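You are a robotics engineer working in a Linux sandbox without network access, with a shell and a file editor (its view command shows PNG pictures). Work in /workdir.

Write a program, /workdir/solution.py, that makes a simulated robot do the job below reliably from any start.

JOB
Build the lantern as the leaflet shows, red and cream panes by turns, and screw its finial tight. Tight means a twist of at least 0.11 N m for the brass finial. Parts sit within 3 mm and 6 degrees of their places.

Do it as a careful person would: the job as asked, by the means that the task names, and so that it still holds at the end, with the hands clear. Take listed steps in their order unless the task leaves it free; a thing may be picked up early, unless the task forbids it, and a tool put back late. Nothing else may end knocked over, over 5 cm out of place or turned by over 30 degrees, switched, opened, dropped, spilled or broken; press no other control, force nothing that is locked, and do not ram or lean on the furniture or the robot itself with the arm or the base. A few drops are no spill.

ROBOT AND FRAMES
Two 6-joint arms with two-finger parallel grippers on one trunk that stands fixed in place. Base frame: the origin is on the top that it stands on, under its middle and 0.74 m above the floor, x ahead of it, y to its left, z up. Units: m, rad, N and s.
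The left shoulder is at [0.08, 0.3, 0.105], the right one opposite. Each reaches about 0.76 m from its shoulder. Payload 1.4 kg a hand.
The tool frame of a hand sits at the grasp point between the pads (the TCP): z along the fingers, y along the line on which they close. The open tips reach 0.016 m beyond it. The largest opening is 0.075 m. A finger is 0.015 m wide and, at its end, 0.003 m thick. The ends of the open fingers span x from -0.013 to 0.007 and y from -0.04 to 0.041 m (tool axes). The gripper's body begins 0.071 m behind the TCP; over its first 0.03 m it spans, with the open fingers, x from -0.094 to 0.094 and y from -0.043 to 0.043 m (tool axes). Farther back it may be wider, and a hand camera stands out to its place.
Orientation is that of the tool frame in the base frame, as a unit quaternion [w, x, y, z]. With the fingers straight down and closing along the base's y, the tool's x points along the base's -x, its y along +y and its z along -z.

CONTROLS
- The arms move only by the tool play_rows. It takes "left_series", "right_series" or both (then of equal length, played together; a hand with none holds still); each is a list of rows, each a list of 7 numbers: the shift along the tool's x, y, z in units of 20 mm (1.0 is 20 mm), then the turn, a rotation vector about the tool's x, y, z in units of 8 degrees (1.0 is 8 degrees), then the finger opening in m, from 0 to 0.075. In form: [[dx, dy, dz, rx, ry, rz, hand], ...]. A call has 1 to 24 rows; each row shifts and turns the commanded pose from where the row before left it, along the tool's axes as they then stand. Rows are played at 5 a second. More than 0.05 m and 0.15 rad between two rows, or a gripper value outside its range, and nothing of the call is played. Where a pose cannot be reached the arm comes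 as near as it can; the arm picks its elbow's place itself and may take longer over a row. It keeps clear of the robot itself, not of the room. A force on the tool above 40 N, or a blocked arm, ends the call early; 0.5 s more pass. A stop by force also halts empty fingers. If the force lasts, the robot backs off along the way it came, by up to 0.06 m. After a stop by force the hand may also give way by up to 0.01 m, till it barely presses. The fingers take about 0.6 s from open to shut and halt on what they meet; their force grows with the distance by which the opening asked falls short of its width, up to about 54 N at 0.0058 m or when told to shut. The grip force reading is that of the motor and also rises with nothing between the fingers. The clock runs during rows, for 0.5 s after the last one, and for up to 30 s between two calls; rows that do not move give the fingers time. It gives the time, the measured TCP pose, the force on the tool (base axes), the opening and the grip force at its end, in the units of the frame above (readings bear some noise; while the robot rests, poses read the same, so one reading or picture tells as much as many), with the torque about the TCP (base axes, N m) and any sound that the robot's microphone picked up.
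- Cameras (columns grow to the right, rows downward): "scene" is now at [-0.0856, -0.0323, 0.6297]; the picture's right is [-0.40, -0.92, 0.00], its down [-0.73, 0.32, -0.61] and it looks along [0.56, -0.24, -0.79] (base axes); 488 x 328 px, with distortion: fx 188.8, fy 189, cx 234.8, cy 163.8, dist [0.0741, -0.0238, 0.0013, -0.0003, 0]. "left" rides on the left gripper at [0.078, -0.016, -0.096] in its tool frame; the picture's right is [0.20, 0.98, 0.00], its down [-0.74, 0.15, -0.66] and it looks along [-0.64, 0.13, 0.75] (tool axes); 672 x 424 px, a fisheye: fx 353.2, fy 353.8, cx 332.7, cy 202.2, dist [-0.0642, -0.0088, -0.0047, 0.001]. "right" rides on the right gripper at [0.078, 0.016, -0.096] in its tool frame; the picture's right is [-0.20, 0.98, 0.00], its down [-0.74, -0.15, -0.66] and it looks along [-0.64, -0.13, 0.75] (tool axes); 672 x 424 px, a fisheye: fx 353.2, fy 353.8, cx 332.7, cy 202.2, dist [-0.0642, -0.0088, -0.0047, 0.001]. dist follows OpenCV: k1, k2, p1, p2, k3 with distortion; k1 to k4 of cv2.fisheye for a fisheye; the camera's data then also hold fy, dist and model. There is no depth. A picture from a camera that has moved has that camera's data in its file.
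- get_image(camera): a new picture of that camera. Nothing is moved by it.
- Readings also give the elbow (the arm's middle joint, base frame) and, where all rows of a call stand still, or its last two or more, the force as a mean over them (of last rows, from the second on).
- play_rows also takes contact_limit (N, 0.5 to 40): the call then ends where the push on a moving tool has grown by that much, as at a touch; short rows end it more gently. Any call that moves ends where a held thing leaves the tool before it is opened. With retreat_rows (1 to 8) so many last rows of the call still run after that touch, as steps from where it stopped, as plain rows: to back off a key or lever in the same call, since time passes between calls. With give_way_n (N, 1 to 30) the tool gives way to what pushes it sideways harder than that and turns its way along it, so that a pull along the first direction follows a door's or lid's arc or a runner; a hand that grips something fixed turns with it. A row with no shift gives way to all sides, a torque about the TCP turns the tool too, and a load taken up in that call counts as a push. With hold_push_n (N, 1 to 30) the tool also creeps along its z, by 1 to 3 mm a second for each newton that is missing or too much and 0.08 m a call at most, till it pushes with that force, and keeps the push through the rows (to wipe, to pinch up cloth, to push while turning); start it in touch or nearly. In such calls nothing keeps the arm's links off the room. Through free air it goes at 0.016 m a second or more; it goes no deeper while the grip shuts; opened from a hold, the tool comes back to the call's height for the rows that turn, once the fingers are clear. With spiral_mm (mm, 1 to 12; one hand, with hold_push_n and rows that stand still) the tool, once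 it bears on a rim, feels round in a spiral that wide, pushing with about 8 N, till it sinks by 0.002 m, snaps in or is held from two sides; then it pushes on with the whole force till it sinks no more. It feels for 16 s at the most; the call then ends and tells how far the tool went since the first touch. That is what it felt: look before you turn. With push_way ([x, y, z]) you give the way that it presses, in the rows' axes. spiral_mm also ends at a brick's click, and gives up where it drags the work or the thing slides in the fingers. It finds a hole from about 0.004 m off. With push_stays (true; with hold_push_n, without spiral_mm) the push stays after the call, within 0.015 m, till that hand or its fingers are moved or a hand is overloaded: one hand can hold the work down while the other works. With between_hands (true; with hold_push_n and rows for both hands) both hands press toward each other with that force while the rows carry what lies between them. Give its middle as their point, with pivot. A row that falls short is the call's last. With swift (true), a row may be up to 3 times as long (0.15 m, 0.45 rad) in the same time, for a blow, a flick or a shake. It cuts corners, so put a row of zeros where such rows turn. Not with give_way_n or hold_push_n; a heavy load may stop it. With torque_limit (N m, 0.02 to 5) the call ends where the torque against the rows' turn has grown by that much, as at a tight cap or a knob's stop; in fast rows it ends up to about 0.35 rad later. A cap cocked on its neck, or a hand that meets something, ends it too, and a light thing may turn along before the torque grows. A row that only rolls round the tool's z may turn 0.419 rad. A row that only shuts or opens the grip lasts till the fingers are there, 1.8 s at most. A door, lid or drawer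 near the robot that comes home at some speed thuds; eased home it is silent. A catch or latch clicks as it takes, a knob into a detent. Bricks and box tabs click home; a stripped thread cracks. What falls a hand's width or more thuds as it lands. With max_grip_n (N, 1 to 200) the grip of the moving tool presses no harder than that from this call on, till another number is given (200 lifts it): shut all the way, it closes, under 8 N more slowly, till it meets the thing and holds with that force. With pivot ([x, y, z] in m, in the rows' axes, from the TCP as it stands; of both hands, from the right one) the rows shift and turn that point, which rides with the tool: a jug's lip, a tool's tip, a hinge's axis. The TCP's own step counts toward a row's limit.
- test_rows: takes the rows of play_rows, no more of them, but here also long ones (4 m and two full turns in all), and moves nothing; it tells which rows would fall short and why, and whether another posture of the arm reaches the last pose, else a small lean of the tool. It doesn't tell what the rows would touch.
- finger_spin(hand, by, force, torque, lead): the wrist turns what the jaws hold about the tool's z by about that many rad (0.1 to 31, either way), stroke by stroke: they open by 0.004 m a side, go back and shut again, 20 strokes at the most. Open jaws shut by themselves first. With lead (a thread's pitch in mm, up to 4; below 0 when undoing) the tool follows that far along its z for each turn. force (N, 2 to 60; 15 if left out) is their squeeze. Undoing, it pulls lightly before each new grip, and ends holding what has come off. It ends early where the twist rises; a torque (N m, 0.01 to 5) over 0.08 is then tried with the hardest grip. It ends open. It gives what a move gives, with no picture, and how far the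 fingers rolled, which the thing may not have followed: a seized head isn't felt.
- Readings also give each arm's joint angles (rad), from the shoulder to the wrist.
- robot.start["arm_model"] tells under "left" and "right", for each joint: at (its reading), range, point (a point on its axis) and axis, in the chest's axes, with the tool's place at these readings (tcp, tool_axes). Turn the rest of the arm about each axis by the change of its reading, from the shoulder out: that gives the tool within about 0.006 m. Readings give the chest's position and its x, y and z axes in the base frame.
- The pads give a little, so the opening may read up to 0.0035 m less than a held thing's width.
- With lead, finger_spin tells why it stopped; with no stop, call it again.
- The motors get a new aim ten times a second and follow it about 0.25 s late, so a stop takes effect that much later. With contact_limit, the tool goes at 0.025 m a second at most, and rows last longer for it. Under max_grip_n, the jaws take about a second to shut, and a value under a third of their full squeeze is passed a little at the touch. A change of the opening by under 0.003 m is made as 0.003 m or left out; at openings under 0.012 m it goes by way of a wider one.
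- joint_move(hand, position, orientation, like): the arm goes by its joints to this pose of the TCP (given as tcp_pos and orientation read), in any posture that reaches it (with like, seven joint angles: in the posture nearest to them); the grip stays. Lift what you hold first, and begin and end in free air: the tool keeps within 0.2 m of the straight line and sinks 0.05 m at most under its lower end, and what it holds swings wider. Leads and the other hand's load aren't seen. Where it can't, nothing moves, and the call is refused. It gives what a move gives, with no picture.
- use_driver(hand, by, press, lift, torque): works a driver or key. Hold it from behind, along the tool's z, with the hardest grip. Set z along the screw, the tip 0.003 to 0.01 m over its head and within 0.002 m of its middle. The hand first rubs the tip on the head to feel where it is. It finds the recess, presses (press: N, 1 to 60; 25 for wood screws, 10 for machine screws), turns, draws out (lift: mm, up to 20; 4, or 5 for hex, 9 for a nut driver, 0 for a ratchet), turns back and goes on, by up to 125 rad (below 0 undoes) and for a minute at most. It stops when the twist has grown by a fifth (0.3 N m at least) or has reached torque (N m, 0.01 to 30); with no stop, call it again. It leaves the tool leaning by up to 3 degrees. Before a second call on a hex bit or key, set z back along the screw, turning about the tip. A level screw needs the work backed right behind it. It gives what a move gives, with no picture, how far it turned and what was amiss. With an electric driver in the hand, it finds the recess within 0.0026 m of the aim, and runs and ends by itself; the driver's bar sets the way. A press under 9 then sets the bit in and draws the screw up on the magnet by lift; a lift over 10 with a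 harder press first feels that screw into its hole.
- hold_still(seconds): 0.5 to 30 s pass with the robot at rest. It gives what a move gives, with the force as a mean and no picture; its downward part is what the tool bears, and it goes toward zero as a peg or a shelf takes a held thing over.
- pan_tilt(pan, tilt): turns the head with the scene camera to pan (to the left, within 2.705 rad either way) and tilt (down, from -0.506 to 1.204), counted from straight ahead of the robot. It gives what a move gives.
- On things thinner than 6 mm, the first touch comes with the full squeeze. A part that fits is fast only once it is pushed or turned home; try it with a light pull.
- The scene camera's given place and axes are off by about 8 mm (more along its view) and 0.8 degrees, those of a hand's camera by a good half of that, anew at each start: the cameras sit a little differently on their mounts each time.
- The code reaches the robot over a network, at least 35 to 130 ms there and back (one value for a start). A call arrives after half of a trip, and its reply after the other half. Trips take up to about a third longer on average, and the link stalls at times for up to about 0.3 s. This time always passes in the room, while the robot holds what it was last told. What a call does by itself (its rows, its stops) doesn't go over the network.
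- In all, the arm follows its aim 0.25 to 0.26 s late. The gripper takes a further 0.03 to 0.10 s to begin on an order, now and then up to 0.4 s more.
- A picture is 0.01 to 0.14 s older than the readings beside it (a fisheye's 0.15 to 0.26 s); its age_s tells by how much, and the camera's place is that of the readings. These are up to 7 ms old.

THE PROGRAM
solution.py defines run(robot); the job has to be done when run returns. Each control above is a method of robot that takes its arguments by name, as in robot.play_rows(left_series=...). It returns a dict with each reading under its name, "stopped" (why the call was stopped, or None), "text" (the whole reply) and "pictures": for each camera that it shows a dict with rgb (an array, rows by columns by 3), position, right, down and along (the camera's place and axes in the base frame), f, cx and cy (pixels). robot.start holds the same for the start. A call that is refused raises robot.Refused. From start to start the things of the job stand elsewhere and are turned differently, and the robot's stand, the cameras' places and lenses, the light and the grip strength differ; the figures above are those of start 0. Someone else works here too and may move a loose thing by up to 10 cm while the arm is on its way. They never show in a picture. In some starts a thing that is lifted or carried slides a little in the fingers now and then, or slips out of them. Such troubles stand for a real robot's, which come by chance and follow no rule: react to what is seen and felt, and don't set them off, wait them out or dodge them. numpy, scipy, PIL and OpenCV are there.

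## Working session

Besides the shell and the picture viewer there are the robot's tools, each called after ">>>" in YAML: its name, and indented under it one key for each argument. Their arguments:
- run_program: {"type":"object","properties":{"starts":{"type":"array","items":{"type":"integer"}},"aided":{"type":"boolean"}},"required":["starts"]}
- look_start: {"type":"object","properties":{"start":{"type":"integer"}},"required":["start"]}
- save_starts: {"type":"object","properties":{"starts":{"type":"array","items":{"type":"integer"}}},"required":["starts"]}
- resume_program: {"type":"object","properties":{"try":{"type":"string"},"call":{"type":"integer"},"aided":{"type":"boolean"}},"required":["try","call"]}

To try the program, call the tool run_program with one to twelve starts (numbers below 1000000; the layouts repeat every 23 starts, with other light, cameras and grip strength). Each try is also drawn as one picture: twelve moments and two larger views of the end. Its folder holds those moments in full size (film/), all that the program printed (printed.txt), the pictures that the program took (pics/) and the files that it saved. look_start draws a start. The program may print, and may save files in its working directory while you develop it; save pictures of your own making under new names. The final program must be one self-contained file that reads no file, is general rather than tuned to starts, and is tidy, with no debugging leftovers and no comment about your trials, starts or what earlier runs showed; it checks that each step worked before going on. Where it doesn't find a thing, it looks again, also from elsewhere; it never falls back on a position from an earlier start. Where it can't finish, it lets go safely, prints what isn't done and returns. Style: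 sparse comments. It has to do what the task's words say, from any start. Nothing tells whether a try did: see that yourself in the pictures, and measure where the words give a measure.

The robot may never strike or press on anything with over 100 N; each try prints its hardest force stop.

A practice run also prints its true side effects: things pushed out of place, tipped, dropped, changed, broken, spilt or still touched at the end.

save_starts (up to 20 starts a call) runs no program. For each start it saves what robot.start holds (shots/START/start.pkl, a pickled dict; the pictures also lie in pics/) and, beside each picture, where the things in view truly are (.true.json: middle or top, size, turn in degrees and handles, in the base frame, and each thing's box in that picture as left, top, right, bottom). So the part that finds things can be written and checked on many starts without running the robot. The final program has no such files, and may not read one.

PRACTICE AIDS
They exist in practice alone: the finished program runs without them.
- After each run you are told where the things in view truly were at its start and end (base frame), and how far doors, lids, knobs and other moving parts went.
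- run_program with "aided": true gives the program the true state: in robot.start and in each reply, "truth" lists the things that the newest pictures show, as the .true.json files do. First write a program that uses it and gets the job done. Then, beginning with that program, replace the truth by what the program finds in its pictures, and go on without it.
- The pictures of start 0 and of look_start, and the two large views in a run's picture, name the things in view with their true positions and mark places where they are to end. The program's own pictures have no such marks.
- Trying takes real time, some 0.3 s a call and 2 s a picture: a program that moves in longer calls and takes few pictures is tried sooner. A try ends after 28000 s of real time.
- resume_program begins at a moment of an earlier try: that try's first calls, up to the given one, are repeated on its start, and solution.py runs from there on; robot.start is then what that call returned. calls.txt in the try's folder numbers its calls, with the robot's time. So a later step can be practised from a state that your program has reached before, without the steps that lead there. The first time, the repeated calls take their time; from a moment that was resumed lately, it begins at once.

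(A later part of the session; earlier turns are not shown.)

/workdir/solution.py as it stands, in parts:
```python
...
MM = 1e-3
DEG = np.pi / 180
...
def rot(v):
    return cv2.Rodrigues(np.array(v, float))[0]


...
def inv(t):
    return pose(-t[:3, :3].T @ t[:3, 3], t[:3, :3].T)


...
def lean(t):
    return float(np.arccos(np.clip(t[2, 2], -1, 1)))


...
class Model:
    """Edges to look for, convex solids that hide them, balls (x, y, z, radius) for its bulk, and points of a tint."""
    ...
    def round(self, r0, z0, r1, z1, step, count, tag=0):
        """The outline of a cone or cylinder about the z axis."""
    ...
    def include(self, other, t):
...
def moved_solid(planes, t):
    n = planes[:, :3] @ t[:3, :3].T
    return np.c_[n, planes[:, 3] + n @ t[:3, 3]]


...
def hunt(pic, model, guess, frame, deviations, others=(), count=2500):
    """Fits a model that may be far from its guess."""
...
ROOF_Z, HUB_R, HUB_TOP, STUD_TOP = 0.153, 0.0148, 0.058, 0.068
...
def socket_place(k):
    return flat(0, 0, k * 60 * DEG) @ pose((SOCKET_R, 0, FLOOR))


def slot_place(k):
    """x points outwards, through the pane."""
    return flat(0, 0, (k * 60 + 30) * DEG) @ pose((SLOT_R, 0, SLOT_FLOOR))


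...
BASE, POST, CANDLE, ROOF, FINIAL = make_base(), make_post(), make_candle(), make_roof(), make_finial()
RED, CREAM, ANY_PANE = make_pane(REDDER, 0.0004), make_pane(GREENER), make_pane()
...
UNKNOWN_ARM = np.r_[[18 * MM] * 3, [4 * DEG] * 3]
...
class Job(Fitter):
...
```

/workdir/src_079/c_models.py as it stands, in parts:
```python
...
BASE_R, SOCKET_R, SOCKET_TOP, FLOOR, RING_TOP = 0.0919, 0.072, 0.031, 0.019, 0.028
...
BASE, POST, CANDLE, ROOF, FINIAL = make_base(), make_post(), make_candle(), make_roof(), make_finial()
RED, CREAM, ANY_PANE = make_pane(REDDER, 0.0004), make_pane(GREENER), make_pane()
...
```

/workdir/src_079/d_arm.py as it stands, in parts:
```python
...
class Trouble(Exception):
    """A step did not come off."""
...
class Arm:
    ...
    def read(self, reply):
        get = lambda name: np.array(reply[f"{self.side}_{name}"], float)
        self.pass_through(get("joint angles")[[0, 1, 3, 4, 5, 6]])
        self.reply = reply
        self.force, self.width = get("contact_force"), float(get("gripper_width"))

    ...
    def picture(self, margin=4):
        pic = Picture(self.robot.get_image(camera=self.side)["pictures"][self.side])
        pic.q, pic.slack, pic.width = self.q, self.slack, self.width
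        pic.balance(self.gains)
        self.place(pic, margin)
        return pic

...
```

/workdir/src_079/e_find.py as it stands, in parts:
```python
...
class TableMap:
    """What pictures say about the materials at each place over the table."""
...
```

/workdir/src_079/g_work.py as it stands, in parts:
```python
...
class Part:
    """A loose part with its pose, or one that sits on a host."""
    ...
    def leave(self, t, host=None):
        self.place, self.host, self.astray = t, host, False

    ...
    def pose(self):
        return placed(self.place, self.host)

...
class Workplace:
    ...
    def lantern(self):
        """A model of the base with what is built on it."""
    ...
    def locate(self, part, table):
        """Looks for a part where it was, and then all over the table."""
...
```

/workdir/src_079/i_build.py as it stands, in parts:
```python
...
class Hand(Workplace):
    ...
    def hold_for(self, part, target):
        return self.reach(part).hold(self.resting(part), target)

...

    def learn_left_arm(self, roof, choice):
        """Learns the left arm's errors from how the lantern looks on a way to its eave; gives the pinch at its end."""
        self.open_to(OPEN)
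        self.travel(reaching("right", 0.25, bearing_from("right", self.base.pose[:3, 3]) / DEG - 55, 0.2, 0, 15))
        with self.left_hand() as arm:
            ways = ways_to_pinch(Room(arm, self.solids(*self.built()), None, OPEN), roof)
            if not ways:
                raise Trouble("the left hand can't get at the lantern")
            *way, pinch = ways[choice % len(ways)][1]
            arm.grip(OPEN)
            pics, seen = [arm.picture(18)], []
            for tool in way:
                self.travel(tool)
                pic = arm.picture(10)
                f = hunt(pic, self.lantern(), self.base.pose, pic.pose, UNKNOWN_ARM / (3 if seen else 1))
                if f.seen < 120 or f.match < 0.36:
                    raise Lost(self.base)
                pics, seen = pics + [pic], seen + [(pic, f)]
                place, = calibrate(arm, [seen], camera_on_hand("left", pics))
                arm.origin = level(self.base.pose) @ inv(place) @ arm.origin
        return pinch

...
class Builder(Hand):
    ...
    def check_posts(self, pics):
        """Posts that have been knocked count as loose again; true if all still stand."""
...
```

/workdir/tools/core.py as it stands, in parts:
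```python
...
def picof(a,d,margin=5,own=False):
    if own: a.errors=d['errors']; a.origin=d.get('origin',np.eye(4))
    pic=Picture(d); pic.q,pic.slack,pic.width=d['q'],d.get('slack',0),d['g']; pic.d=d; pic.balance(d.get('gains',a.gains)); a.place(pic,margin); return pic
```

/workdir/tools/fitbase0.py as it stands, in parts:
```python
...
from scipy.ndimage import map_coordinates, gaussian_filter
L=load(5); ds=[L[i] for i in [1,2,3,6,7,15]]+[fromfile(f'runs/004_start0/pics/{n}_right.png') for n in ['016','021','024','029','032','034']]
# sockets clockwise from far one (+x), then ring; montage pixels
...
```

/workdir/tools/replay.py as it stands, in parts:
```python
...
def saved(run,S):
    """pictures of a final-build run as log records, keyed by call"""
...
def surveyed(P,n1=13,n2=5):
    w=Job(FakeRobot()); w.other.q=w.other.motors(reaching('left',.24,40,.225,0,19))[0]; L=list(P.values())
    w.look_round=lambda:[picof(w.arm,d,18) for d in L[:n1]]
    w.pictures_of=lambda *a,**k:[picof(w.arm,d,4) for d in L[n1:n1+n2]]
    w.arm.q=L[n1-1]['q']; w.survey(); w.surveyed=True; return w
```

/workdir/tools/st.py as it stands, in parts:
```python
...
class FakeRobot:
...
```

View /tmp/v1.png

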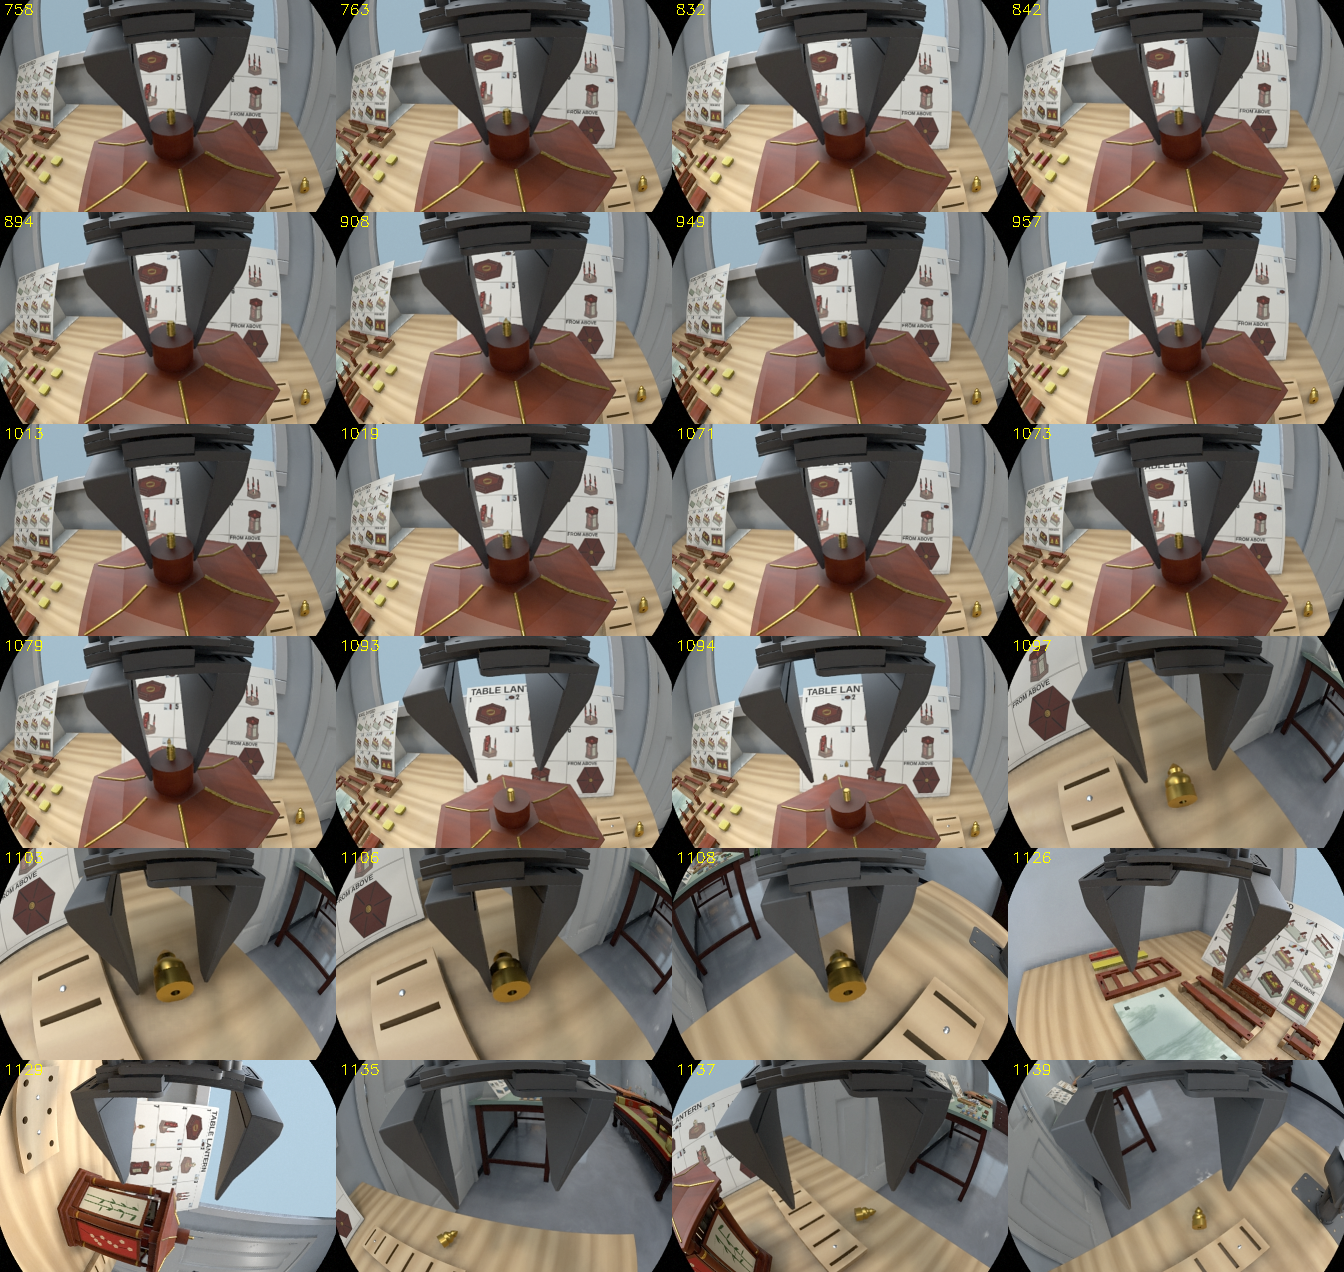

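```bash
cd /workdir; ls runs/078_start156/pics | grep png | sed 's/_right.png//' | sort -n | awk '$1+0>700' | tr '\n' ' ' | head -c 600; sed -n 42,94p src/i_build.py; grep -n "def lantern" -A14 src/*.py; grep -n "^def hunt" -A28 src/*.py; cat tools/replay.py | head -60; python3 /tmp/t20.py 80 202 /tmp/v2.png 1079 1094 1129 1157
```

```text
705 708 711 714 716 719 721 723 725 733 736 740 747 761 762 765 770 773 777 793 795 798 800 803 806 809 811 813 815 817 822 824 826 828 832 835 837 839 841 843 846_left.png 849_left.png 851_left.png 853_left.png 858_left.png 869_left.png 879_left.png 888 890 892 894 896 898 901 903 905 907 909 914 916 918 920 922 925 928 930 932 934 936 940 943 945 947 949 952 955 957 959 961 963 967 969 971 973 976 979 982 984 986 988 990 995 997 999 1002 1005 1007 1009 1012 1014     def see(self, part, spread):
        """Looks at a part once more, or at the rack or the lantern that it sits in."""
        pic = self.arm.picture()
        if part.host in (self.base, self.rack):
            return self.see_host(part.host, pic)
        if spread is FALLEN:
            root = spread_at(pose(apply(part.pose, part.model.middle)), FALLEN, part.pose)
            spread = root @ root.T
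        f = fit(pic, part.model, part.pose, spread, WIDE, self.covers(pic, part))
        if f.match < 0.3:
            raise Lost(part)
        part.leave(f.pose)

    def see_rack(self, pic):
        model = make_pane_rack([(p.model, p.place) for p in self.racked()])
        f = fit(pic, model, level(self.rack.pose), NEARBY, WIDE, self.covers(pic, *self.racked()))
        if f.seen > 40 and f.match > 0.3:
            self.rack.leave(f.pose)

    def see_lantern(self, pic):
        f = fit(pic, self.lantern(), level(self.base.pose), NEARBY, WIDE, self.covers(pic, *self.built()))
        if f.seen > 40 and f.match < 0.32:
            raise Lost(self.base)
        if f.seen > 40:
            self.base.leave(f.pose)

    def see_roof(self, pic):
        f = fit(pic, ROOF, self.roof.pose, SWAY, WIDE, self.covers(pic, *self.built()))
        if f.seen < 40 or f.match < 0.32:
            raise Lost(self.roof)
        self.roof.leave(inv(self.base.pose) @ f.pose, self.base)

    def see_host(self, host, pic):
        if host is not None:
            {self.roof: self.see_roof, self.base: self.see_lantern, self.rack: self.see_rack}[host](pic)

    def see_held(self, pic, least=0.0):
        """Finds how the part lies in the fingers, and how far it has slid; less than least doesn't count."""
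        part, pic = self.held, between_fingers(pic)
        t = pic.tool @ self.in_hand
        others = self.solids() + [s for p in self.parts if p.host is part for s in p.solids()]
        for twin in self.posts if part.name == "post" else ():
            if twin is not part:
                blind_out(pic, moved_balls(POST.balls, twin.pose), 2)
        f = fit(pic, part.model, t, between_pads(self.in_hand, 0.03 * DEG), WIDE, others)
        f = fit(pic, part.model, t, between_pads(self.in_hand, 0.2 * DEG), (1.5, 1.5), others, f.pose)
        far = hunt(pic, part.model, t, pic.tool, SLID, others, 1000)
        f = far if far.match > f.match + 0.08 else f
        slid = length(gap(t, f.pose)[:3]) if f.seen > 20 and f.match > 0.3 else 0.0
        if slid > least:
            self.in_hand = inv(pic.tool) @ f.pose
        return slid

src/g_work.py:88:    def lantern(self):
src/g_work.py-89-        """A model of the base with what is built on it."""
src/g_work.py-90-        m = Model().include(BASE, np.eye(4))
src/g_work.py-91-        for part in self.parts:
src/g_work.py-92-            if part.host is self.base and part.name in ("post", "roof"):
src/g_work.py-93-                m.include(part.model, part.place)
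src/g_work.py-94-            elif part.host is self.base:
src/g_work.py-95-                m.solids += [moved_solid(s, part.place) for s in part.model.solids]
src/g_work.py-96-        return m
src/g_work.py-97-
src/g_work.py-98-    def covers(self, pic, *without):
src/g_work.py-99-        """The solids that may hide something in a picture."""
src/g_work.py-100-        carried = self.held is not None and self.held not in without
src/g_work.py-101-        return self.solids(*without) + ([moved_solid(s, pic.tool @ self.in_hand) for s in self.held.model.solids]
src/g_work.py-102-                                        if carried else [])
src/b_vision.py:376:def hunt(pic, model, guess, frame, deviations, others=(), count=2500):
src/b_vision.py-377-    """Fits a model that may be far from its guess."""
src/b_vision.py-378-    poses = narrow_down(lambda poses, blur, best: sweep(pic, model, poses, blur, others, best),
src/b_vision.py-379-                        guess, frame, deviations, count)
src/b_vision.py-380-    root = spread_at(frame, deviations, poses[0])
src/b_vision.py-381-    fits = [fit(pic, model, t, root @ root.T / 9, (6, 5, 4, 3, 2, 2, 1.5), others) for t in poses[:30:10]]
src/b_vision.py-382-    return max(fits, key=lambda f: f.match)
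from st import *
import json,os
def saved(run,S):
    """pictures of a final-build run as log records, keyed by call"""
    st=pickle.load(open(f'/workdir/shots/{S}/start.pkl','rb')); out={}
    def cam(d):
        u,_,v=np.linalg.svd(np.array([d['right'],d['down'],d['along']],float).T); return pose(d['position'],u@v)
    M={}
    for side in('left','right'):
        M[side]=inv(forward(side,np.array(st[side+'_joint angles'])[[0,1,3,4,5,6]]))@cam(st['pictures'][side])
    for f in glob.glob(f'/workdir/runs/{run:03d}_start{S}/pics/*.json'):
        n,side=os.path.basename(f)[:-5].split('_')
        if side not in M: continue
        d=json.load(open(f)); d['rgb']=cv2.imread(f[:-5]+'.png')[...,::-1]; d['cam']=side
        d['q']=inverse(side,cam(d)@inv(M[side]))[0]; d['g']=.075; d['slack']=np.zeros(6); d['call']=int(n)
        if int(n): out[int(n)]=d
    ks=sorted(out)
    for a,b in zip(ks,ks[1:]):
        if out[a]['cam']==out[b]['cam']: out[b]['slack']=np.clip(-(out[b]['q']-out[a]['q'])/(.15*DEG),-1,1)
    return {k:out[k] for k in ks}
def surveyed(P,n1=13,n2=5):
    w=Job(FakeRobot()); w.other.q=w.other.motors(reaching('left',.24,40,.225,0,19))[0]; L=list(P.values())
    w.look_round=lambda:[picof(w.arm,d,18) for d in L[:n1]]
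    w.pictures_of=lambda *a,**k:[picof(w.arm,d,4) for d in L[n1:n1+n2]]
    w.arm.q=L[n1-1]['q']; w.survey(); w.surveyed=True; return w
```

View /tmp/v2.png

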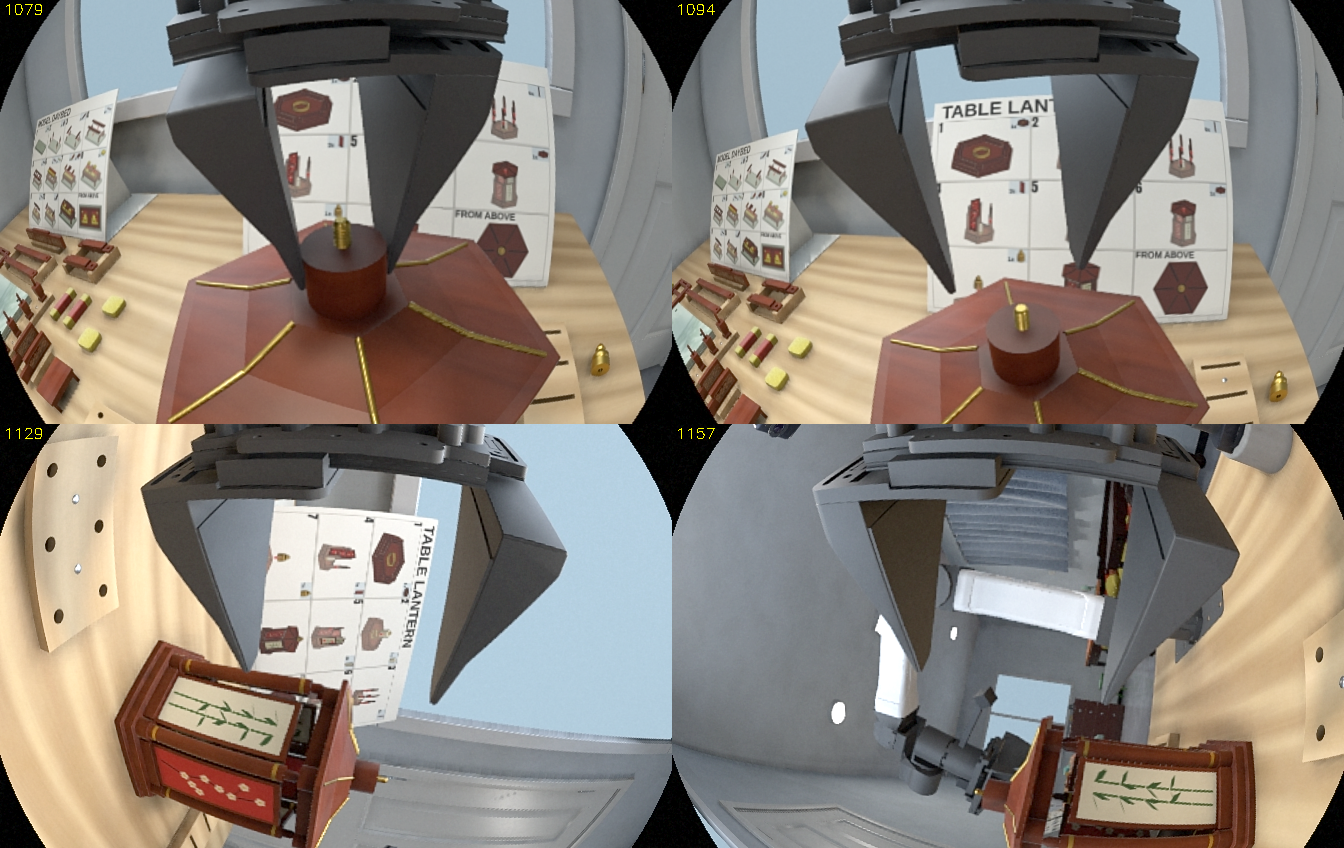

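```bash
cd /workdir; for d in runs/080_start*; do echo $d $(stat -c %y $d/solution.py | cut -c12-19) $(stat -c %y $d/printed.txt | cut -c12-19) $(stat -c %y $d/pics/000_left.png | cut -c12-19); done; nproc; grep -n "^SWAY\|^UNKNOWN_ARM\|^NEARBY\|^ON_TABLE\|^SLID\|^FALLEN\|^ROOF_Z\|ROOF_Z =" src/*.py; grep -n "def locate" -A48 src/g_work.py; cat tools/st.py | head -50
cat > /tmp/t30.py <<'E'
import sys; sys.path.insert(0,'/workdir/tools')
from replay import *
from multiprocessing import Pool
B={(80,202):(.317,-.191,143),(80,74):(.308,-.195,84),(80,76):(.309,-.195,24),(80,77):(.316,-.196,83),(80,84):(.307,-.361,166),(80,95):(.319,-.197,82),(80,97):(.307,-.196,83),(80,99):(.31,-.195,24),(80,107):(.309,-.361,166),(80,236):(.32,-.297,1),(78,156):(.317,-.191,143)}
def go(key):
    run,S=key; x,y,a=B[key]; P=saved(run,S); w=Job(FakeRobot()); out=[]
    L=[k for k,d in P.items() if d['cam']=='left']
    base=pose([x,y,0],rot(Z*a*DEG))
    frame=Model().include(BASE,np.eye(4))
    for i in range(6):
        frame.include(POST,socket_place(i)); frame.solids+=[moved_solid(s,slot_place(i)) for s in RED.solids]
    for k in L[1:(12 if S==202 else 7 if S==156 else 3)]:
        pic=picof(w.other,P[k],10)
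        seat=pose(Z*ROOF_Z)
        f=hunt(pic,frame,base,pic.pose,UNKNOWN_ARM)
        r=hunt(pic,ROOF,f.pose@seat,f.pose@seat,np.r_[[6*MM]*3,[4*DEG]*3],[moved_solid(s,f.pose) for s in frame.solids])
        p=inv(f.pose)@r.pose
        out.append(f'{S} {k} frame {f.seen} {f.match:.2f} roof {r.seen} {r.match:.2f} off {np.round((p[:3,3]-seat[:3,3])/MM,1)} lean {lean(p)/DEG:.1f}')
    return out
if __name__=='__main__':
    with Pool(4) as p:
        for o in p.imap(go,B): print('\n'.join(o),flush=True)
E
timeout 200 python3 /tmp/t30.py
```

```text
runs/080_start107 06:11:47 07:20:15 00:00:00
runs/080_start202 06:11:47 07:22:38 00:00:00
runs/080_start236 06:11:38 07:12:09 00:00:00
runs/080_start74 06:12:23 07:13:31 00:00:00
runs/080_start76 06:12:26 07:17:21 00:00:00
runs/080_start77 06:12:47 07:10:16 00:00:00
runs/080_start84 06:11:46 07:16:42 00:00:00
runs/080_start95 06:12:07 07:19:17 00:00:00
runs/080_start97 06:12:55 07:20:22 00:00:00
runs/080_start99 06:12:30 07:13:30 00:00:00
2
src/c_models.py:8:ROOF_Z, HUB_R, HUB_TOP, STUD_TOP = 0.153, 0.0148, 0.058, 0.068
src/e_find.py:139:ON_TABLE = np.r_[8 * MM, 8 * MM, 2 * MM, 0.5 * DEG, 0.5 * DEG, 5 * DEG]
src/e_find.py:141:SLID = np.r_[4 * MM, 0.2 * MM, 5 * MM, 0.1 * DEG, 6 * DEG, 0.1 * DEG]
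src/h_hand.py:62:FALLEN = np.r_[3 * MM, 3 * MM, 0.7 * MM, 0.3 * DEG, 0.3 * DEG, 2 * DEG]
src/i_build.py:3:NEARBY = np.r_[2 * MM, 2 * MM, 1.2 * MM, 0.3 * DEG, 0.3 * DEG, 0.6 * DEG]
src/i_build.py:4:UNKNOWN_ARM = np.r_[[18 * MM] * 3, [4 * DEG] * 3]
src/i_build.py:5:SWAY = np.r_[2 * MM, 2 * MM, MM, 0.4 * DEG, 0.4 * DEG, 1.5 * DEG]
305:    def locate(self, part, table):
306-        """Looks for a part where it was, and then all over the table."""
307-        if part.host is not None or part.name not in ("post", "pane"):
308-            model, own = (self.lantern(), self.built()) if part is self.base else (part.model, [part])
309-            least = 0.33 if self.roof in own[1:] else 0.5
310-            t = best_of([confirm(table.pics, model, [part.pose], ROUGH / 3, self.solids(*own), 20)], 1.0, least)
311-            if t is not None:
312-                return part.leave(t if part.host is None else part.place, part.host)
313-        t = self.seek(part, table)
314-        part.leave(self.scour(part, table.pics) if t is None and part is not self.base else found(t, part.name))
from core import *
class FakeRobot:
    Refused=KeyError
    start={s+k:v for s in('left','right') for k,v in {'_joint angles':[0,.4,0,1.3,1.3,1.5,0],'_contact_force':[0]*3,'_torque':[0]*3,'_gripper_width':.075}.items()}
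def state(fn):
    d=pickle.load(open(fn,'rb')); w=Job(FakeRobot()); w.__dict__.update(d.get('extra',{}))
    w.fixed,w.in_hand=d['fixed'],d['in_hand']
    w.other.q=w.other.motors(reaching('left',.24,40,.225,0,19))[0]
    for a,v in zip((w.other,w.arm),d['arms']): a.__dict__.update(v)
    w.parts=[Part(n,globals()[m],t) for n,m,t,h in d['parts']]
    for p,(n,m,t,h) in zip(w.parts,d['parts']): p.host=None if h is None else w.rack if h=='rack' else w.parts[h]
    if 'racks' in d: w.rack.place,w.post_rack.place=d['racks']
    one=lambda n:[p for p in w.parts if p.name==n]
    w.base,w.roof,w.candle,w.finial=(one(n)[0] for n in('base','roof','candle','finial')); w.posts,w.panes=one('post'),one('pane')
    w.held=None if d['held'] is None else w.parts[d['held']]; return w
202 1129 frame 446 0.50 roof 175 0.57 off [ 5.   1.1 11.6] lean 0.6
202 1154 frame 0 0.00 roof 0 0.00 off [ 0.  0. -0.] lean 0.0
202 1157 frame 295 0.61 roof 113 0.83 off [ 3.1  2.1 11.8] lean 0.2
202 1191 frame 0 0.00 roof 0 0.00 off [ 0.  0. -0.] lean 0.0
202 1194 frame 434 0.49 roof 195 0.69 off [-0.7  2.2 11.7] lean 0.1
202 1223 frame 0 0.00 roof 0 0.00 off [-0.  0. -0.] lean 0.0
202 1226 frame 291 0.60 roof 110 0.85 off [ 1.1  5.4 12.6] lean 0.5
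202 1259 frame 0 0.00 roof 0 0.00 off [0. 0. 0.] lean 0.0
202 1262 frame 461 0.49 roof 176 0.56 off [ 3.8  1.2 11.5] lean 0.4
202 1293 frame 0 0.00 roof 0 0.00 off [ 0.  0. -0.] lean 0.0
202 1296 frame 297 0.63 roof 115 0.79 off [ 2.7  2.5 12.2] lean 0.4
74 723 frame 405 0.48 roof 144 0.64 off [-2.2 -2.7 -0.7] lean 0.8
74 725 frame 416 0.44 roof 161 0.54 off [1.  0.2 0.1] lean 0.2
76 824 frame 382 0.48 roof 152 0.71 off [ 1.1 -0.7 -0.1] lean 0.2
76 826 frame 405 0.48 roof 166 0.69 off [ 0.4  0.8 -0.3] lean 0.3
77 717 frame 443 0.40 roof 162 0.46 off [-0.8 -1.7  0.3] lean 0.7
77 719 frame 399 0.39 roof 169 0.49 off [-0.7 -2.   0. ] lean 0.5
84 771 frame 390 0.42 roof 137 0.42 off [-0.3  1.8 -0.1] lean 0.7
84 773 frame 397 0.42 roof 164 0.38 off [ 1.2 -3.7  0.3] lean 1.4
95 764 frame 393 0.54 roof 120 0.62 off [1.8 0.7 0. ] lean 0.3
95 766 frame 435 0.51 roof 161 0.54 off [3.2 2.8 0.2] lean 0.2
97 962 frame 389 0.52 roof 166 0.58 off [-0.4 -1.9 -0.1] lean 0.4
97 964 frame 428 0.46 roof 174 0.63 off [ 1.  -0.  -0.2] lean 0.1
99 769 frame 407 0.43 roof 146 0.62 off [ 1.7 -3.7  0.5] lean 0.2
99 771 frame 396 0.43 roof 154 0.58 off [-0.5  4.  -0. ] lean 0.6
107 909 frame 387 0.50 roof 132 0.61 off [ 0.2 -1.9 -0.4] lean 0.8
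107 911 frame 390 0.50 roof 163 0.47 off [-1.   2.5  1. ] lean 2.0
236 733 frame 382 0.45 roof 184 0.31 off [ 0.  -4.6  1.1] lean 10.7
236 735 frame 401 0.43 roof 162 0.51 off [-0.6 -0.4  0.2] lean 1.0
156 849 frame 330 0.55 roof 133 0.17 off [-3.2 -6.  -9.5] lean 3.9
156 851 frame 304 0.49 roof 88 0.22 off [-9.8 -2.6 -8.5] lean 7.9
156 853 frame 268 0.50 roof 55 0.71 off [-6.5  5.1 12.4] lean 8.4
156 858 frame 237 0.38 roof 52 0.65 off [-5.  -0.1 14.5] lean 3.8
156 869 frame 322 0.17 roof 120 0.12 off [ -3.7 -14.2   8.9] lean 5.4
156 879 frame 324 0.16 roof 103 0.09 off [-3.5 -7.8  9.8] lean 6.4
```

```bash
cd /workdir; python3 - <<'E'
import re
p='src/g_work.py'; s=open(p).read()
s=s.replace('''    def lantern(self):
        """A model of the base with what is built on it."""
        m = Model().include(BASE, np.eye(4))
        for part in self.parts:
            if part.host is self.base and part.name in ("post", "roof"):
                m.include(part.model, part.place)
            elif part.host is self.base:
''','''    def lantern(self, without=None):
        """A model of the base with what is built on it."""
        m = Model().include(BASE, np.eye(4))
        for part in (p for p in self.parts if p.host is self.base and p is not without):
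            if part.name in ("post", "roof"):
                m.include(part.model, part.place)
            else:
''')
open(p,'w').write(s)
p='src/i_build.py'; s=open(p).read()
s=s.replace('''SWAY = np.r_[2 * MM, 2 * MM, MM, 0.4 * DEG, 0.4 * DEG, 1.5 * DEG]
''','''SWAY = np.r_[2 * MM, 2 * MM, MM, 0.4 * DEG, 0.4 * DEG, 1.5 * DEG]
ASKEW = np.r_[[6 * MM] * 3, [4 * DEG] * 3]
''')
s=s.replace('''    def learn_left_arm(self, roof, choice):
''','''    def check_seating(self, pic):
        """From the side, a roof that rests on the posts' tips shows by its height over the frame."""
        model = self.lantern(self.roof)
        frame = hunt(pic, model, self.base.pose, pic.pose, UNKNOWN_ARM)
        seat = frame.pose @ self.roof.place
        f = hunt(pic, ROOF, seat, seat, ASKEW, [moved_solid(s, frame.pose) for s in model.solids])
        place = inv(frame.pose) @ f.pose
        if frame.match > 0.36 and f.seen > 40 and f.match > 0.5 and place[2, 3] > ROOF_Z + 0.006:
            self.roof.leave(self.base.pose @ place)
            raise Trouble("the roof doesn't sit in its place")

    def learn_left_arm(self, roof, choice):
''')
s=s.replace('''                pic = arm.picture(10)
                f = hunt(pic, self.lantern(), self.base.pose, pic.pose, UNKNOWN_ARM / (3 if seen else 1))
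''','''                pic = arm.picture(10)
                if self.roof.host is self.base:
                    self.check_seating(pic)
                f = hunt(pic, self.lantern(), self.base.pose, pic.pose, UNKNOWN_ARM / (3 if seen else 1))
''')
open(p,'w').write(s)
E
diff -r src src_079 | grep -c '^[<>]'; tools/build.sh; cat tools/core.py | head -20; cat /tmp/sw5.py | head -60; sed -n 95,130p src/i_build.py; sed -n 179,218p src/i_build.py; grep -n "def fetch" -A9 src/i_build.py
cat > /tmp/t31.py <<'E'
import sys; sys.path.insert(0,'/workdir/tools')
from replay import *
from multiprocessing import Pool
B={(80,202):(.317,-.191,143),(80,74):(.308,-.195,84),(80,76):(.309,-.195,24),(80,77):(.316,-.196,83),(80,84):(.307,-.361,166),(80,95):(.319,-.197,82),(80,97):(.307,-.196,83),(80,99):(.31,-.195,24),(80,107):(.309,-.361,166),(80,236):(.32,-.297,1),(78,156):(.317,-.191,143)}
def world(key,P):
    x,y,a=B[key]
    if key[1]==202: w=surveyed(P)
    else:
        w=Job(FakeRobot()); w.fixed=[]
        w.base=Part('base',BASE); w.roof=Part('roof',ROOF); w.candle=Part('candle',CANDLE); w.finial=Part('finial',FINIAL,pose([.4,-.5,0]))
        w.posts=[Part('post',POST) for _ in range(6)]; w.panes=[Part('pane',m) for m in (RED,CREAM)*3]
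        w.parts=[w.base,w.roof,w.candle,w.finial]+w.posts+w.panes
    w.base.leave(pose([x,y,0],rot(Z*a*DEG)))
    w.candle.leave(pose(Z*FLOOR),w.base); w.roof.leave(pose(Z*ROOF_Z),w.base)
    for i in range(6): w.posts[i].leave(socket_place(i),w.base); w.panes[i].leave(slot_place(i),w.base)
    return w
def go(key):
    run,S=key; P=saved(run,S); w=world(key,P); out=[]
    L=[k for k,d in P.items() if d['cam']=='left']
    for k in L[1:6]:
        w.roof.leave(pose(Z*ROOF_Z),w.base)
        try: w.check_seating(picof(w.other,P[k],10)); out.append(f'{k} ok')
        except Trouble as e: out.append(f'{k} HIGH')
    if S==202:
        w.roof.leave(pose(Z*ROOF_Z),w.base)
        try: w.check_seating(picof(w.other,P[1129],10))
        except Trouble: pass
        out.append(f'roof {w.roof.pose[:3,3].round(4)}')
        table=TableMap([picof(w.arm,P[k],18) for k in P if 1135<=k<=1151])
        w.locate(w.base,table); out.append(f'base {w.base.pose[:3,3].round(4)} posts {w.check_posts(table.pics)} {[p.host is w.base for p in w.posts]}')
        w.locate(w.roof,table); out.append(f'roof {w.roof.pose[:3,3].round(4)} lean {lean(w.roof.pose)/DEG:.1f}')
        out.append(f'hold {w.hold_for(w.roof,w.roof.pose) is not None}')
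    return S,out
if __name__=='__main__':
    with Pool(2) as p:
        for o in p.imap(go,B): print(o,flush=True)
E
timeout 250 python3 /tmp/t31.py
```

```text
22
import sys,glob,pickle
sys.path.insert(0,'/workdir/tools')
for _f in sorted(glob.glob('/workdir/src/[a-y]_*.py')): exec(compile(open(_f).read(),_f,'exec'))
from logm import load,bright,rundir
from mont import mont
np.set_printoptions(precision=4,suppress=True,linewidth=190)
DFit=collections.namedtuple("DFit","pose a b match seen marks hits")
def draw(pic,items,scale=2,crop=True,text='',pad=12):
    im=cv2.resize(bright(pic.rgb[...,::-1]),None,fx=scale,fy=scale,interpolation=cv2.INTER_CUBIC); allu=[]
    cs,_=cv2.findContours(cv2.resize(pic.blind,None,fx=scale,fy=scale,interpolation=cv2.INTER_NEAREST),cv2.RETR_LIST,cv2.CHAIN_APPROX_NONE); cv2.drawContours(im,cs,-1,(255,100,0),1)
    for it in items:
        if isinstance(it,DFit): u=pic.project(apply(it.pose,it.marks[:,:3])); h=it.hits
        else:
            mk=outline(pic,it[0],it[1]); u=pic.project(apply(it[1],mk[:,:3])); h=np.full(len(u),2)
        allu.append(u)
        for q,k in zip(u,h):
            x,y=np.rint((q+0.5)*scale-0.5).astype(int); cv2.circle(im,(int(x),int(y)),1 if scale>1.5 else 0,[(255,0,255),(0,255,0),(255,255,0)][int(k)],-1)
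    if crop and len(allu) and len(np.vstack(allu)):
        u=np.vstack(allu); a=np.maximum((u.min(0)-pad)*scale,0).astype(int); b=((u.max(0)+pad)*scale).astype(int); im=im[a[1]:b[1],a[0]:b[0]]
    im=np.ascontiguousarray(im[::-1,::-1] if pic.fisheye else im)
import sys; sys.path.insert(0,'/workdir/tools')
import sweep as SW
from st import *
import time
for a in sys.argv[1:]:
    S,seed=map(int,a.split(':')); rng=np.random.default_rng(seed); SW.LOG.clear(); t0=time.time()
    try: w=SW.job(S,rng)
    except Exception as e: print(S,'skip'); continue
    SW.patch(w); w.candle.leave(pose(Z*FLOOR),w.base); w.base.leave(w.handy_place())
    for k,p in enumerate(w.posts): p.leave(socket_place(k),w.base)
    for k,p in enumerate(w.panes): p.leave(slot_place(k),w.base)
    w.roof.leave(pose(Z*ROOF_Z),w.base); w.arm.q=w.arm.motors(reaching('right',.25,bearing_from('right',w.base.pose[:3,3])/DEG,.26,0,20))[0]
    sd=w.set_down
    def set_down(t): SW.LOG.append('set %s d %.3f out %.3f lean %.0f'%((t[:2,3]).round(2),length((t-w.base.pose)[:2,3]),w.rack.pose[1,3]-t[1,3],lean(t)/DEG)); sd(t)
    w.set_down=set_down; f0=w.finial.pose
    try: w.fit_finial(); r='ok'
    except Trouble as e: r='FAIL %s'%e
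    print(seed,'S',S,'fin',f0[:2,3].round(2),'out %.3f'%(w.rack.pose[1,3]-f0[1,3]),r,SW.LOG,'%.0fs'%(time.time()-t0),flush=True)

    def approach(self, part, g, grasp):
        """Brings the open fingers round a part."""
        arm, self.grasp = self.arm, grasp
        self.open_to(grasp.opening)
        self.travel(way_out(arm, part.pose @ g)[-1])
        self.see(part, grasp.spread)
        arm.sync()
        way_in = way_out(arm, part.pose @ g)[1::-1] + [shifted(part.pose @ g, Z * 0.001)]
        if not arm.follow([arm.motors(t)[0] for t in way_in], pace=0.25, rest=0):
            raise Lost(part)
        arm.steer(ORIGIN, (part.pose @ g)[:3, 3], [MM, 1.2 * MM, 1.5 * MM])

    def take(self, part, g, grasp):
        arm, self.planned_hold = self.arm, g
        g = inv(part.pose) @ self.leaned(part) @ g
        self.approach(part, g, grasp)
        arm.play([], rest=2)
        self.see(part, grasp.spread)
        if grasp.spread is FALLEN:
            arm.lower(ORIGIN, (part.pose @ g)[2, 3] - 0.002)
        if abs(arm.grip(0, max_grip_n=grasp.force, rest=6) - grasp.width) > 0.003:
            arm.grip(grasp.opening)
            raise Lost(part)
        self.unsure = self.left_holds is part
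        if self.unsure:
            self.withdraw_left()
        self.held, self.in_hand = part, squeezed(inv(arm.tool) @ part.pose, part.name == "pane")
        self.lift(part.pose[:3, 2] if part.name == "post" and lean(part.pose) < 20 * DEG else Z)

    def lift(self, way):
        self.arm.load = self.grasp.weight
        self.arm.slide(shifted(self.arm.tool, way * (self.grasp.depth + 0.006)), step=0.004, pace=0.15)
        self.check_grip()
        if self.grasp.width != PANE[0]:
            self.see_held(self.arm.picture())

    def let_go(self, t, host=None):
        arm, grasp = self.arm, self.grasp
        arm.load = 0.0
        arm.relax()
        if grasp.width == PANE[0]:
            # A pane that still rocks would fall against the side of its slot.
            arm.grip(0.011, rest=40)
        else:
            arm.grip(grasp.width + 0.004, rest=6)
        arm.grip(grasp.opening - 0.004, rest=2)
        self.held.leave(t, host)
        self.held = None
        self.lift_hand()

    def lift_hand(self):
        self.arm.follow([self.arm.motors(t)[0] for t in way_out(self.arm, self.arm.tool)], pace=0.3)

    def set_down(self, t):
        """Puts what the hand holds on the table, or a post in its rack."""
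        arm = self.arm
        if self.held.name == "post" and lean(t) < 1:
            return self.put(t, None)
        self.travel(shifted(t @ inv(self.in_hand), Z * 0.018))
        if self.look(None)[1] > 0.003:
            self.travel(shifted(t @ inv(self.in_hand), Z * 0.018))
        arm.sync()
        arm.slide(shifted(t @ inv(self.in_hand), Z * 0.004), step=0.004, pace=0.15, rest=0)
        arm.lower(self.in_hand[:3, 3], t[2, 3] - 0.006)
        self.check_grip()
        t = arm.tool @ self.in_hand
        if self.held.name == "pane" and lean(t) < 20 * DEG:
            # A pane topples unless it is let go within a degree or two of upright.
            arm.settle(shifted(level(t), Z * (t[2, 3] + 0.001)) @ inv(self.in_hand), 0.15 * DEG)
        self.let_go(level(t) if lean(t) < 20 * DEG else t)

    def put_away(self):
        """Puts what the hand holds down, wherever its hold allows."""
        reach, g = self.reach(self.held, self.grasp), inv(self.in_hand)
        t = easiest(self.stations(self.held), lambda t: reach.turn(t, g)[0])[1]
461:    def fetch(self, part, target):
462-        """Takes a part so that it can be brought to a target."""
463-        for _ in range(2):
464-            if self.hold_for(part, target) is None and not (part in self.panes and self.hand_over(part, target)):
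465-                self.restand(part, target)
466-        self.take(part, self.best_hold(part, target), GRASPS[part.name])
467-
468-
469-class Builder(Hand):
470-    def handy_place(self):
Exception in thread Thread-3 (_handle_results):
Traceback (most recent call last):
  File "/workdir/src/g_work.py", line 27, in __init__
    super().__init__(f"the {part.name} is not where it was")
                            ^^^^^^^^^
AttributeError: 'str' object has no attribute 'name'
```

```bash
cd /workdir; grep -n "def seek" -A42 src/g_work.py; grep -n "^def confirm" -A22 src/*.py; grep -n "^def best_of" -A8 src/*.py; grep -n "^ROUGH" src/*.py
python3 - <<'E'
s=open('/tmp/t31.py').read()
s=s[:s.index("if __name__")]
open('/tmp/t31m.py','w').write(s)
open('/tmp/t31a.py','w').write(s+'''
for key in list(B)[1:]: print(go(key),flush=True)
''')
E
(timeout 60 python3 /tmp/t31a.py > /tmp/a.txt 2>&1 &) ; timeout 60 python3 -c "
exec(open('/tmp/t31m.py').read())
print(go((80,202)))" 2>&1 | tail -20; cat /tmp/a.txt
```

```text
272:    def seek(self, part, table):
273-        """Searches the table for a part."""
274-        near = [p for p in (self.base, self.roof) if p is not part and p is not self.held and p in self.parts]
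275-        if part is self.base:
276-            taken = [(p.pose[:3, 3], 0.14) for p in near if p.host is None]
277-            t = find_hexagon(table, self.lantern(), self.solids(*self.built()), taken)
278-            return t if t is None else same_turn(t, part.pose)
279-        others = self.solids(part)
280-        if part is self.roof:
281-            return find_hexagon(table, ROOF, others, [(self.base.pose[:3, 3], 0.14)])
282-        if part is self.candle:
283-            return find_candle(table, others, [])
284-        if part is self.finial:
285-            return find_finial(table, others, [(self.base.pose[:3, 3], 0.09)])
286-        return None
287-
288-    def scour(self, part, pics):
289-        """Finds a part that has fallen or been knocked over, and looks at it from close by."""
290-        model, others, before = part.model, self.solids(part), part.pose
291-        alike = [p for p in self.known(part) if model is not CANDLE or p.model is CREAM]
292-        known = [moved_balls(p.model.balls, p.pose) for p in alike]
293-        fits, tried = [refine(pics, model, t, others) for t in [before] + strays(pics, model, known, before[:3, 3])], []
294-        for match, t in sorted(fits, key=lambda f: -f[0]):
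295-            middle = apply(t, model.middle)
296-            if match > 0.4 and len(tried) < 3 and all(length(middle - p) > 0.01 for p in tried):
297-                tried.append(middle)
298-                part.leave(t)
299-                match, t = refine(pics + self.pictures_of(middle, 4, without=[part]), model, t, others)
300-                if match > 0.56:
301-                    return t if part.name in ("pane", "roof") else t @ flat(0, 0, heading(-t[2]))
302-        part.leave(before)
303-        raise Lost(part)
304-
305-    def locate(self, part, table):
306-        """Looks for a part where it was, and then all over the table."""
307-        if part.host is not None or part.name not in ("post", "pane"):
308-            model, own = (self.lantern(), self.built()) if part is self.base else (part.model, [part])
309-            least = 0.33 if self.roof in own[1:] else 0.5
310-            t = best_of([confirm(table.pics, model, [part.pose], ROUGH / 3, self.solids(*own), 20)], 1.0, least)
311-            if t is not None:
312-                return part.leave(t if part.host is None else part.place, part.host)
313-        t = self.seek(part, table)
314-        part.leave(self.scour(part, table.pics) if t is None and part is not self.base else found(t, part.name))
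src/e_find.py:114:def confirm(pics, model, guesses, spread, others=(), least=40, views=3, reach=2):
src/e_find.py-115-    """Fits a model in the clearest pictures, each from the best of some guesses; the best fit comes first."""
src/e_find.py-116-    found, steps = [], np.arange(-reach, reach + 1) * 0.0027
src/e_find.py-117-    shifts = np.array([pose((x, y, 0)) for x in steps for y in steps])
src/e_find.py-118-    for pic in clearest(pics, model, guesses[0], others, views):
src/e_find.py-119-        scores = [sweep(pic, model, shifts @ t, 2.5, others) for t in guesses]
src/e_find.py-120-        k, n = np.unravel_index(np.argmax(scores), np.shape(scores))
src/e_find.py-121-        f = fit(pic, model, shifts[n] @ guesses[k], spread, (5, 4, 3, 3, 2, 2, 1.5), others)
src/e_find.py-122-        if f.seen >= least:
src/e_find.py-123-            found.append((pic, f))
src/e_find.py-124-    return sorted(found, key=lambda s: -s[1].match * min(1.0, s[1].seen / (2.0 * least)))
src/e_find.py-125-
src/e_find.py-126-
src/e_find.py-127-def best_of(candidates, enough, least, views=2):
src/e_find.py-128-    """The first candidate that surely fits, or else the one that fits best."""
src/e_find.py-129-    best, most = None, least
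src/e_find.py-130-    for found in candidates:
src/e_find.py-131-        merit = np.mean([f.match for _, f in found[:views]] + [least] * (len(found) < views))
src/e_find.py-132-        if found and merit > most:
src/e_find.py-133-            best, most = found[0][1].pose, merit
src/e_find.py-134-        if most > enough:
src/e_find.py-135-            break
src/e_find.py-136-    return best
src/e_find.py:127:def best_of(candidates, enough, least, views=2):
src/e_find.py-128-    """The first candidate that surely fits, or else the one that fits best."""
src/e_find.py-129-    best, most = None, least
src/e_find.py-130-    for found in candidates:
src/e_find.py-131-        merit = np.mean([f.match for _, f in found[:views]] + [least] * (len(found) < views))
src/e_find.py-132-        if found and merit > most:
src/e_find.py-133-            best, most = found[0][1].pose, merit
src/e_find.py-134-        if most > enough:
src/e_find.py-135-            break
src/g_work.py:55:ROUGH = np.r_[[6 * MM] * 3, [1.2 * DEG] * 3]
Traceback (most recent call last):
  File "<string>", line 3, in <module>
    print(go((80,202)))
          ~~^^^^^^^^^^
  File "<string>", line 18, in go
  File "<string>", line 7, in world
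  File "/workdir/tools/replay.py", line 25, in surveyed
    w.arm.q=L[n1-1]['q']; w.survey(); w.surveyed=True; return w
                          ~~~~~~~~^^
  File "/workdir/src/g_work.py", line 245, in survey
    raise Lost(base)
core.Lost: the base is not where it was
(74, ['723 ok', '725 ok', '727 ok', '733 ok', '739 ok'])
```

```bash
cd /workdir; sed -i 's/w=surveyed(P)/w=surveyed({k:d for k,d in P.items() if k>=56})/' /tmp/t31m.py; timeout 90 python3 -c "
exec(open('/tmp/t31m.py').read())
print(go((80,202)))" 2>&1 | tail -20; cat /tmp/a.txt
```

```text
Traceback (most recent call last):
  File "<string>", line 3, in <module>
    print(go((80,202)))
          ~~^^^^^^^^^^
  File "<string>", line 31, in go
  File "/workdir/src/g_work.py", line 314, in locate
    part.leave(self.scour(part, table.pics) if t is None and part is not self.base else found(t, part.name))
               ~~~~~~~~~~^^^^^^^^^^^^^^^^^^
  File "/workdir/src/g_work.py", line 303, in scour
    raise Lost(part)
core.Lost: the roof is not where it was
(74, ['723 ok', '725 ok', '727 ok', '733 ok', '739 ok'])
(76, ['824 ok', '826 ok', '828 ok', '834 ok', '839 ok'])
(77, ['717 ok', '719 ok', '721 ok', '726 ok', '731 ok'])
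(84, ['771 ok', '773 ok', '775 ok', '787 ok', '791 ok'])
(95, ['764 ok', '766 ok', '768 ok', '773 ok', '781 ok'])
(97, ['962 ok', '964 ok', '966 ok', '973 ok', '984 ok'])
```

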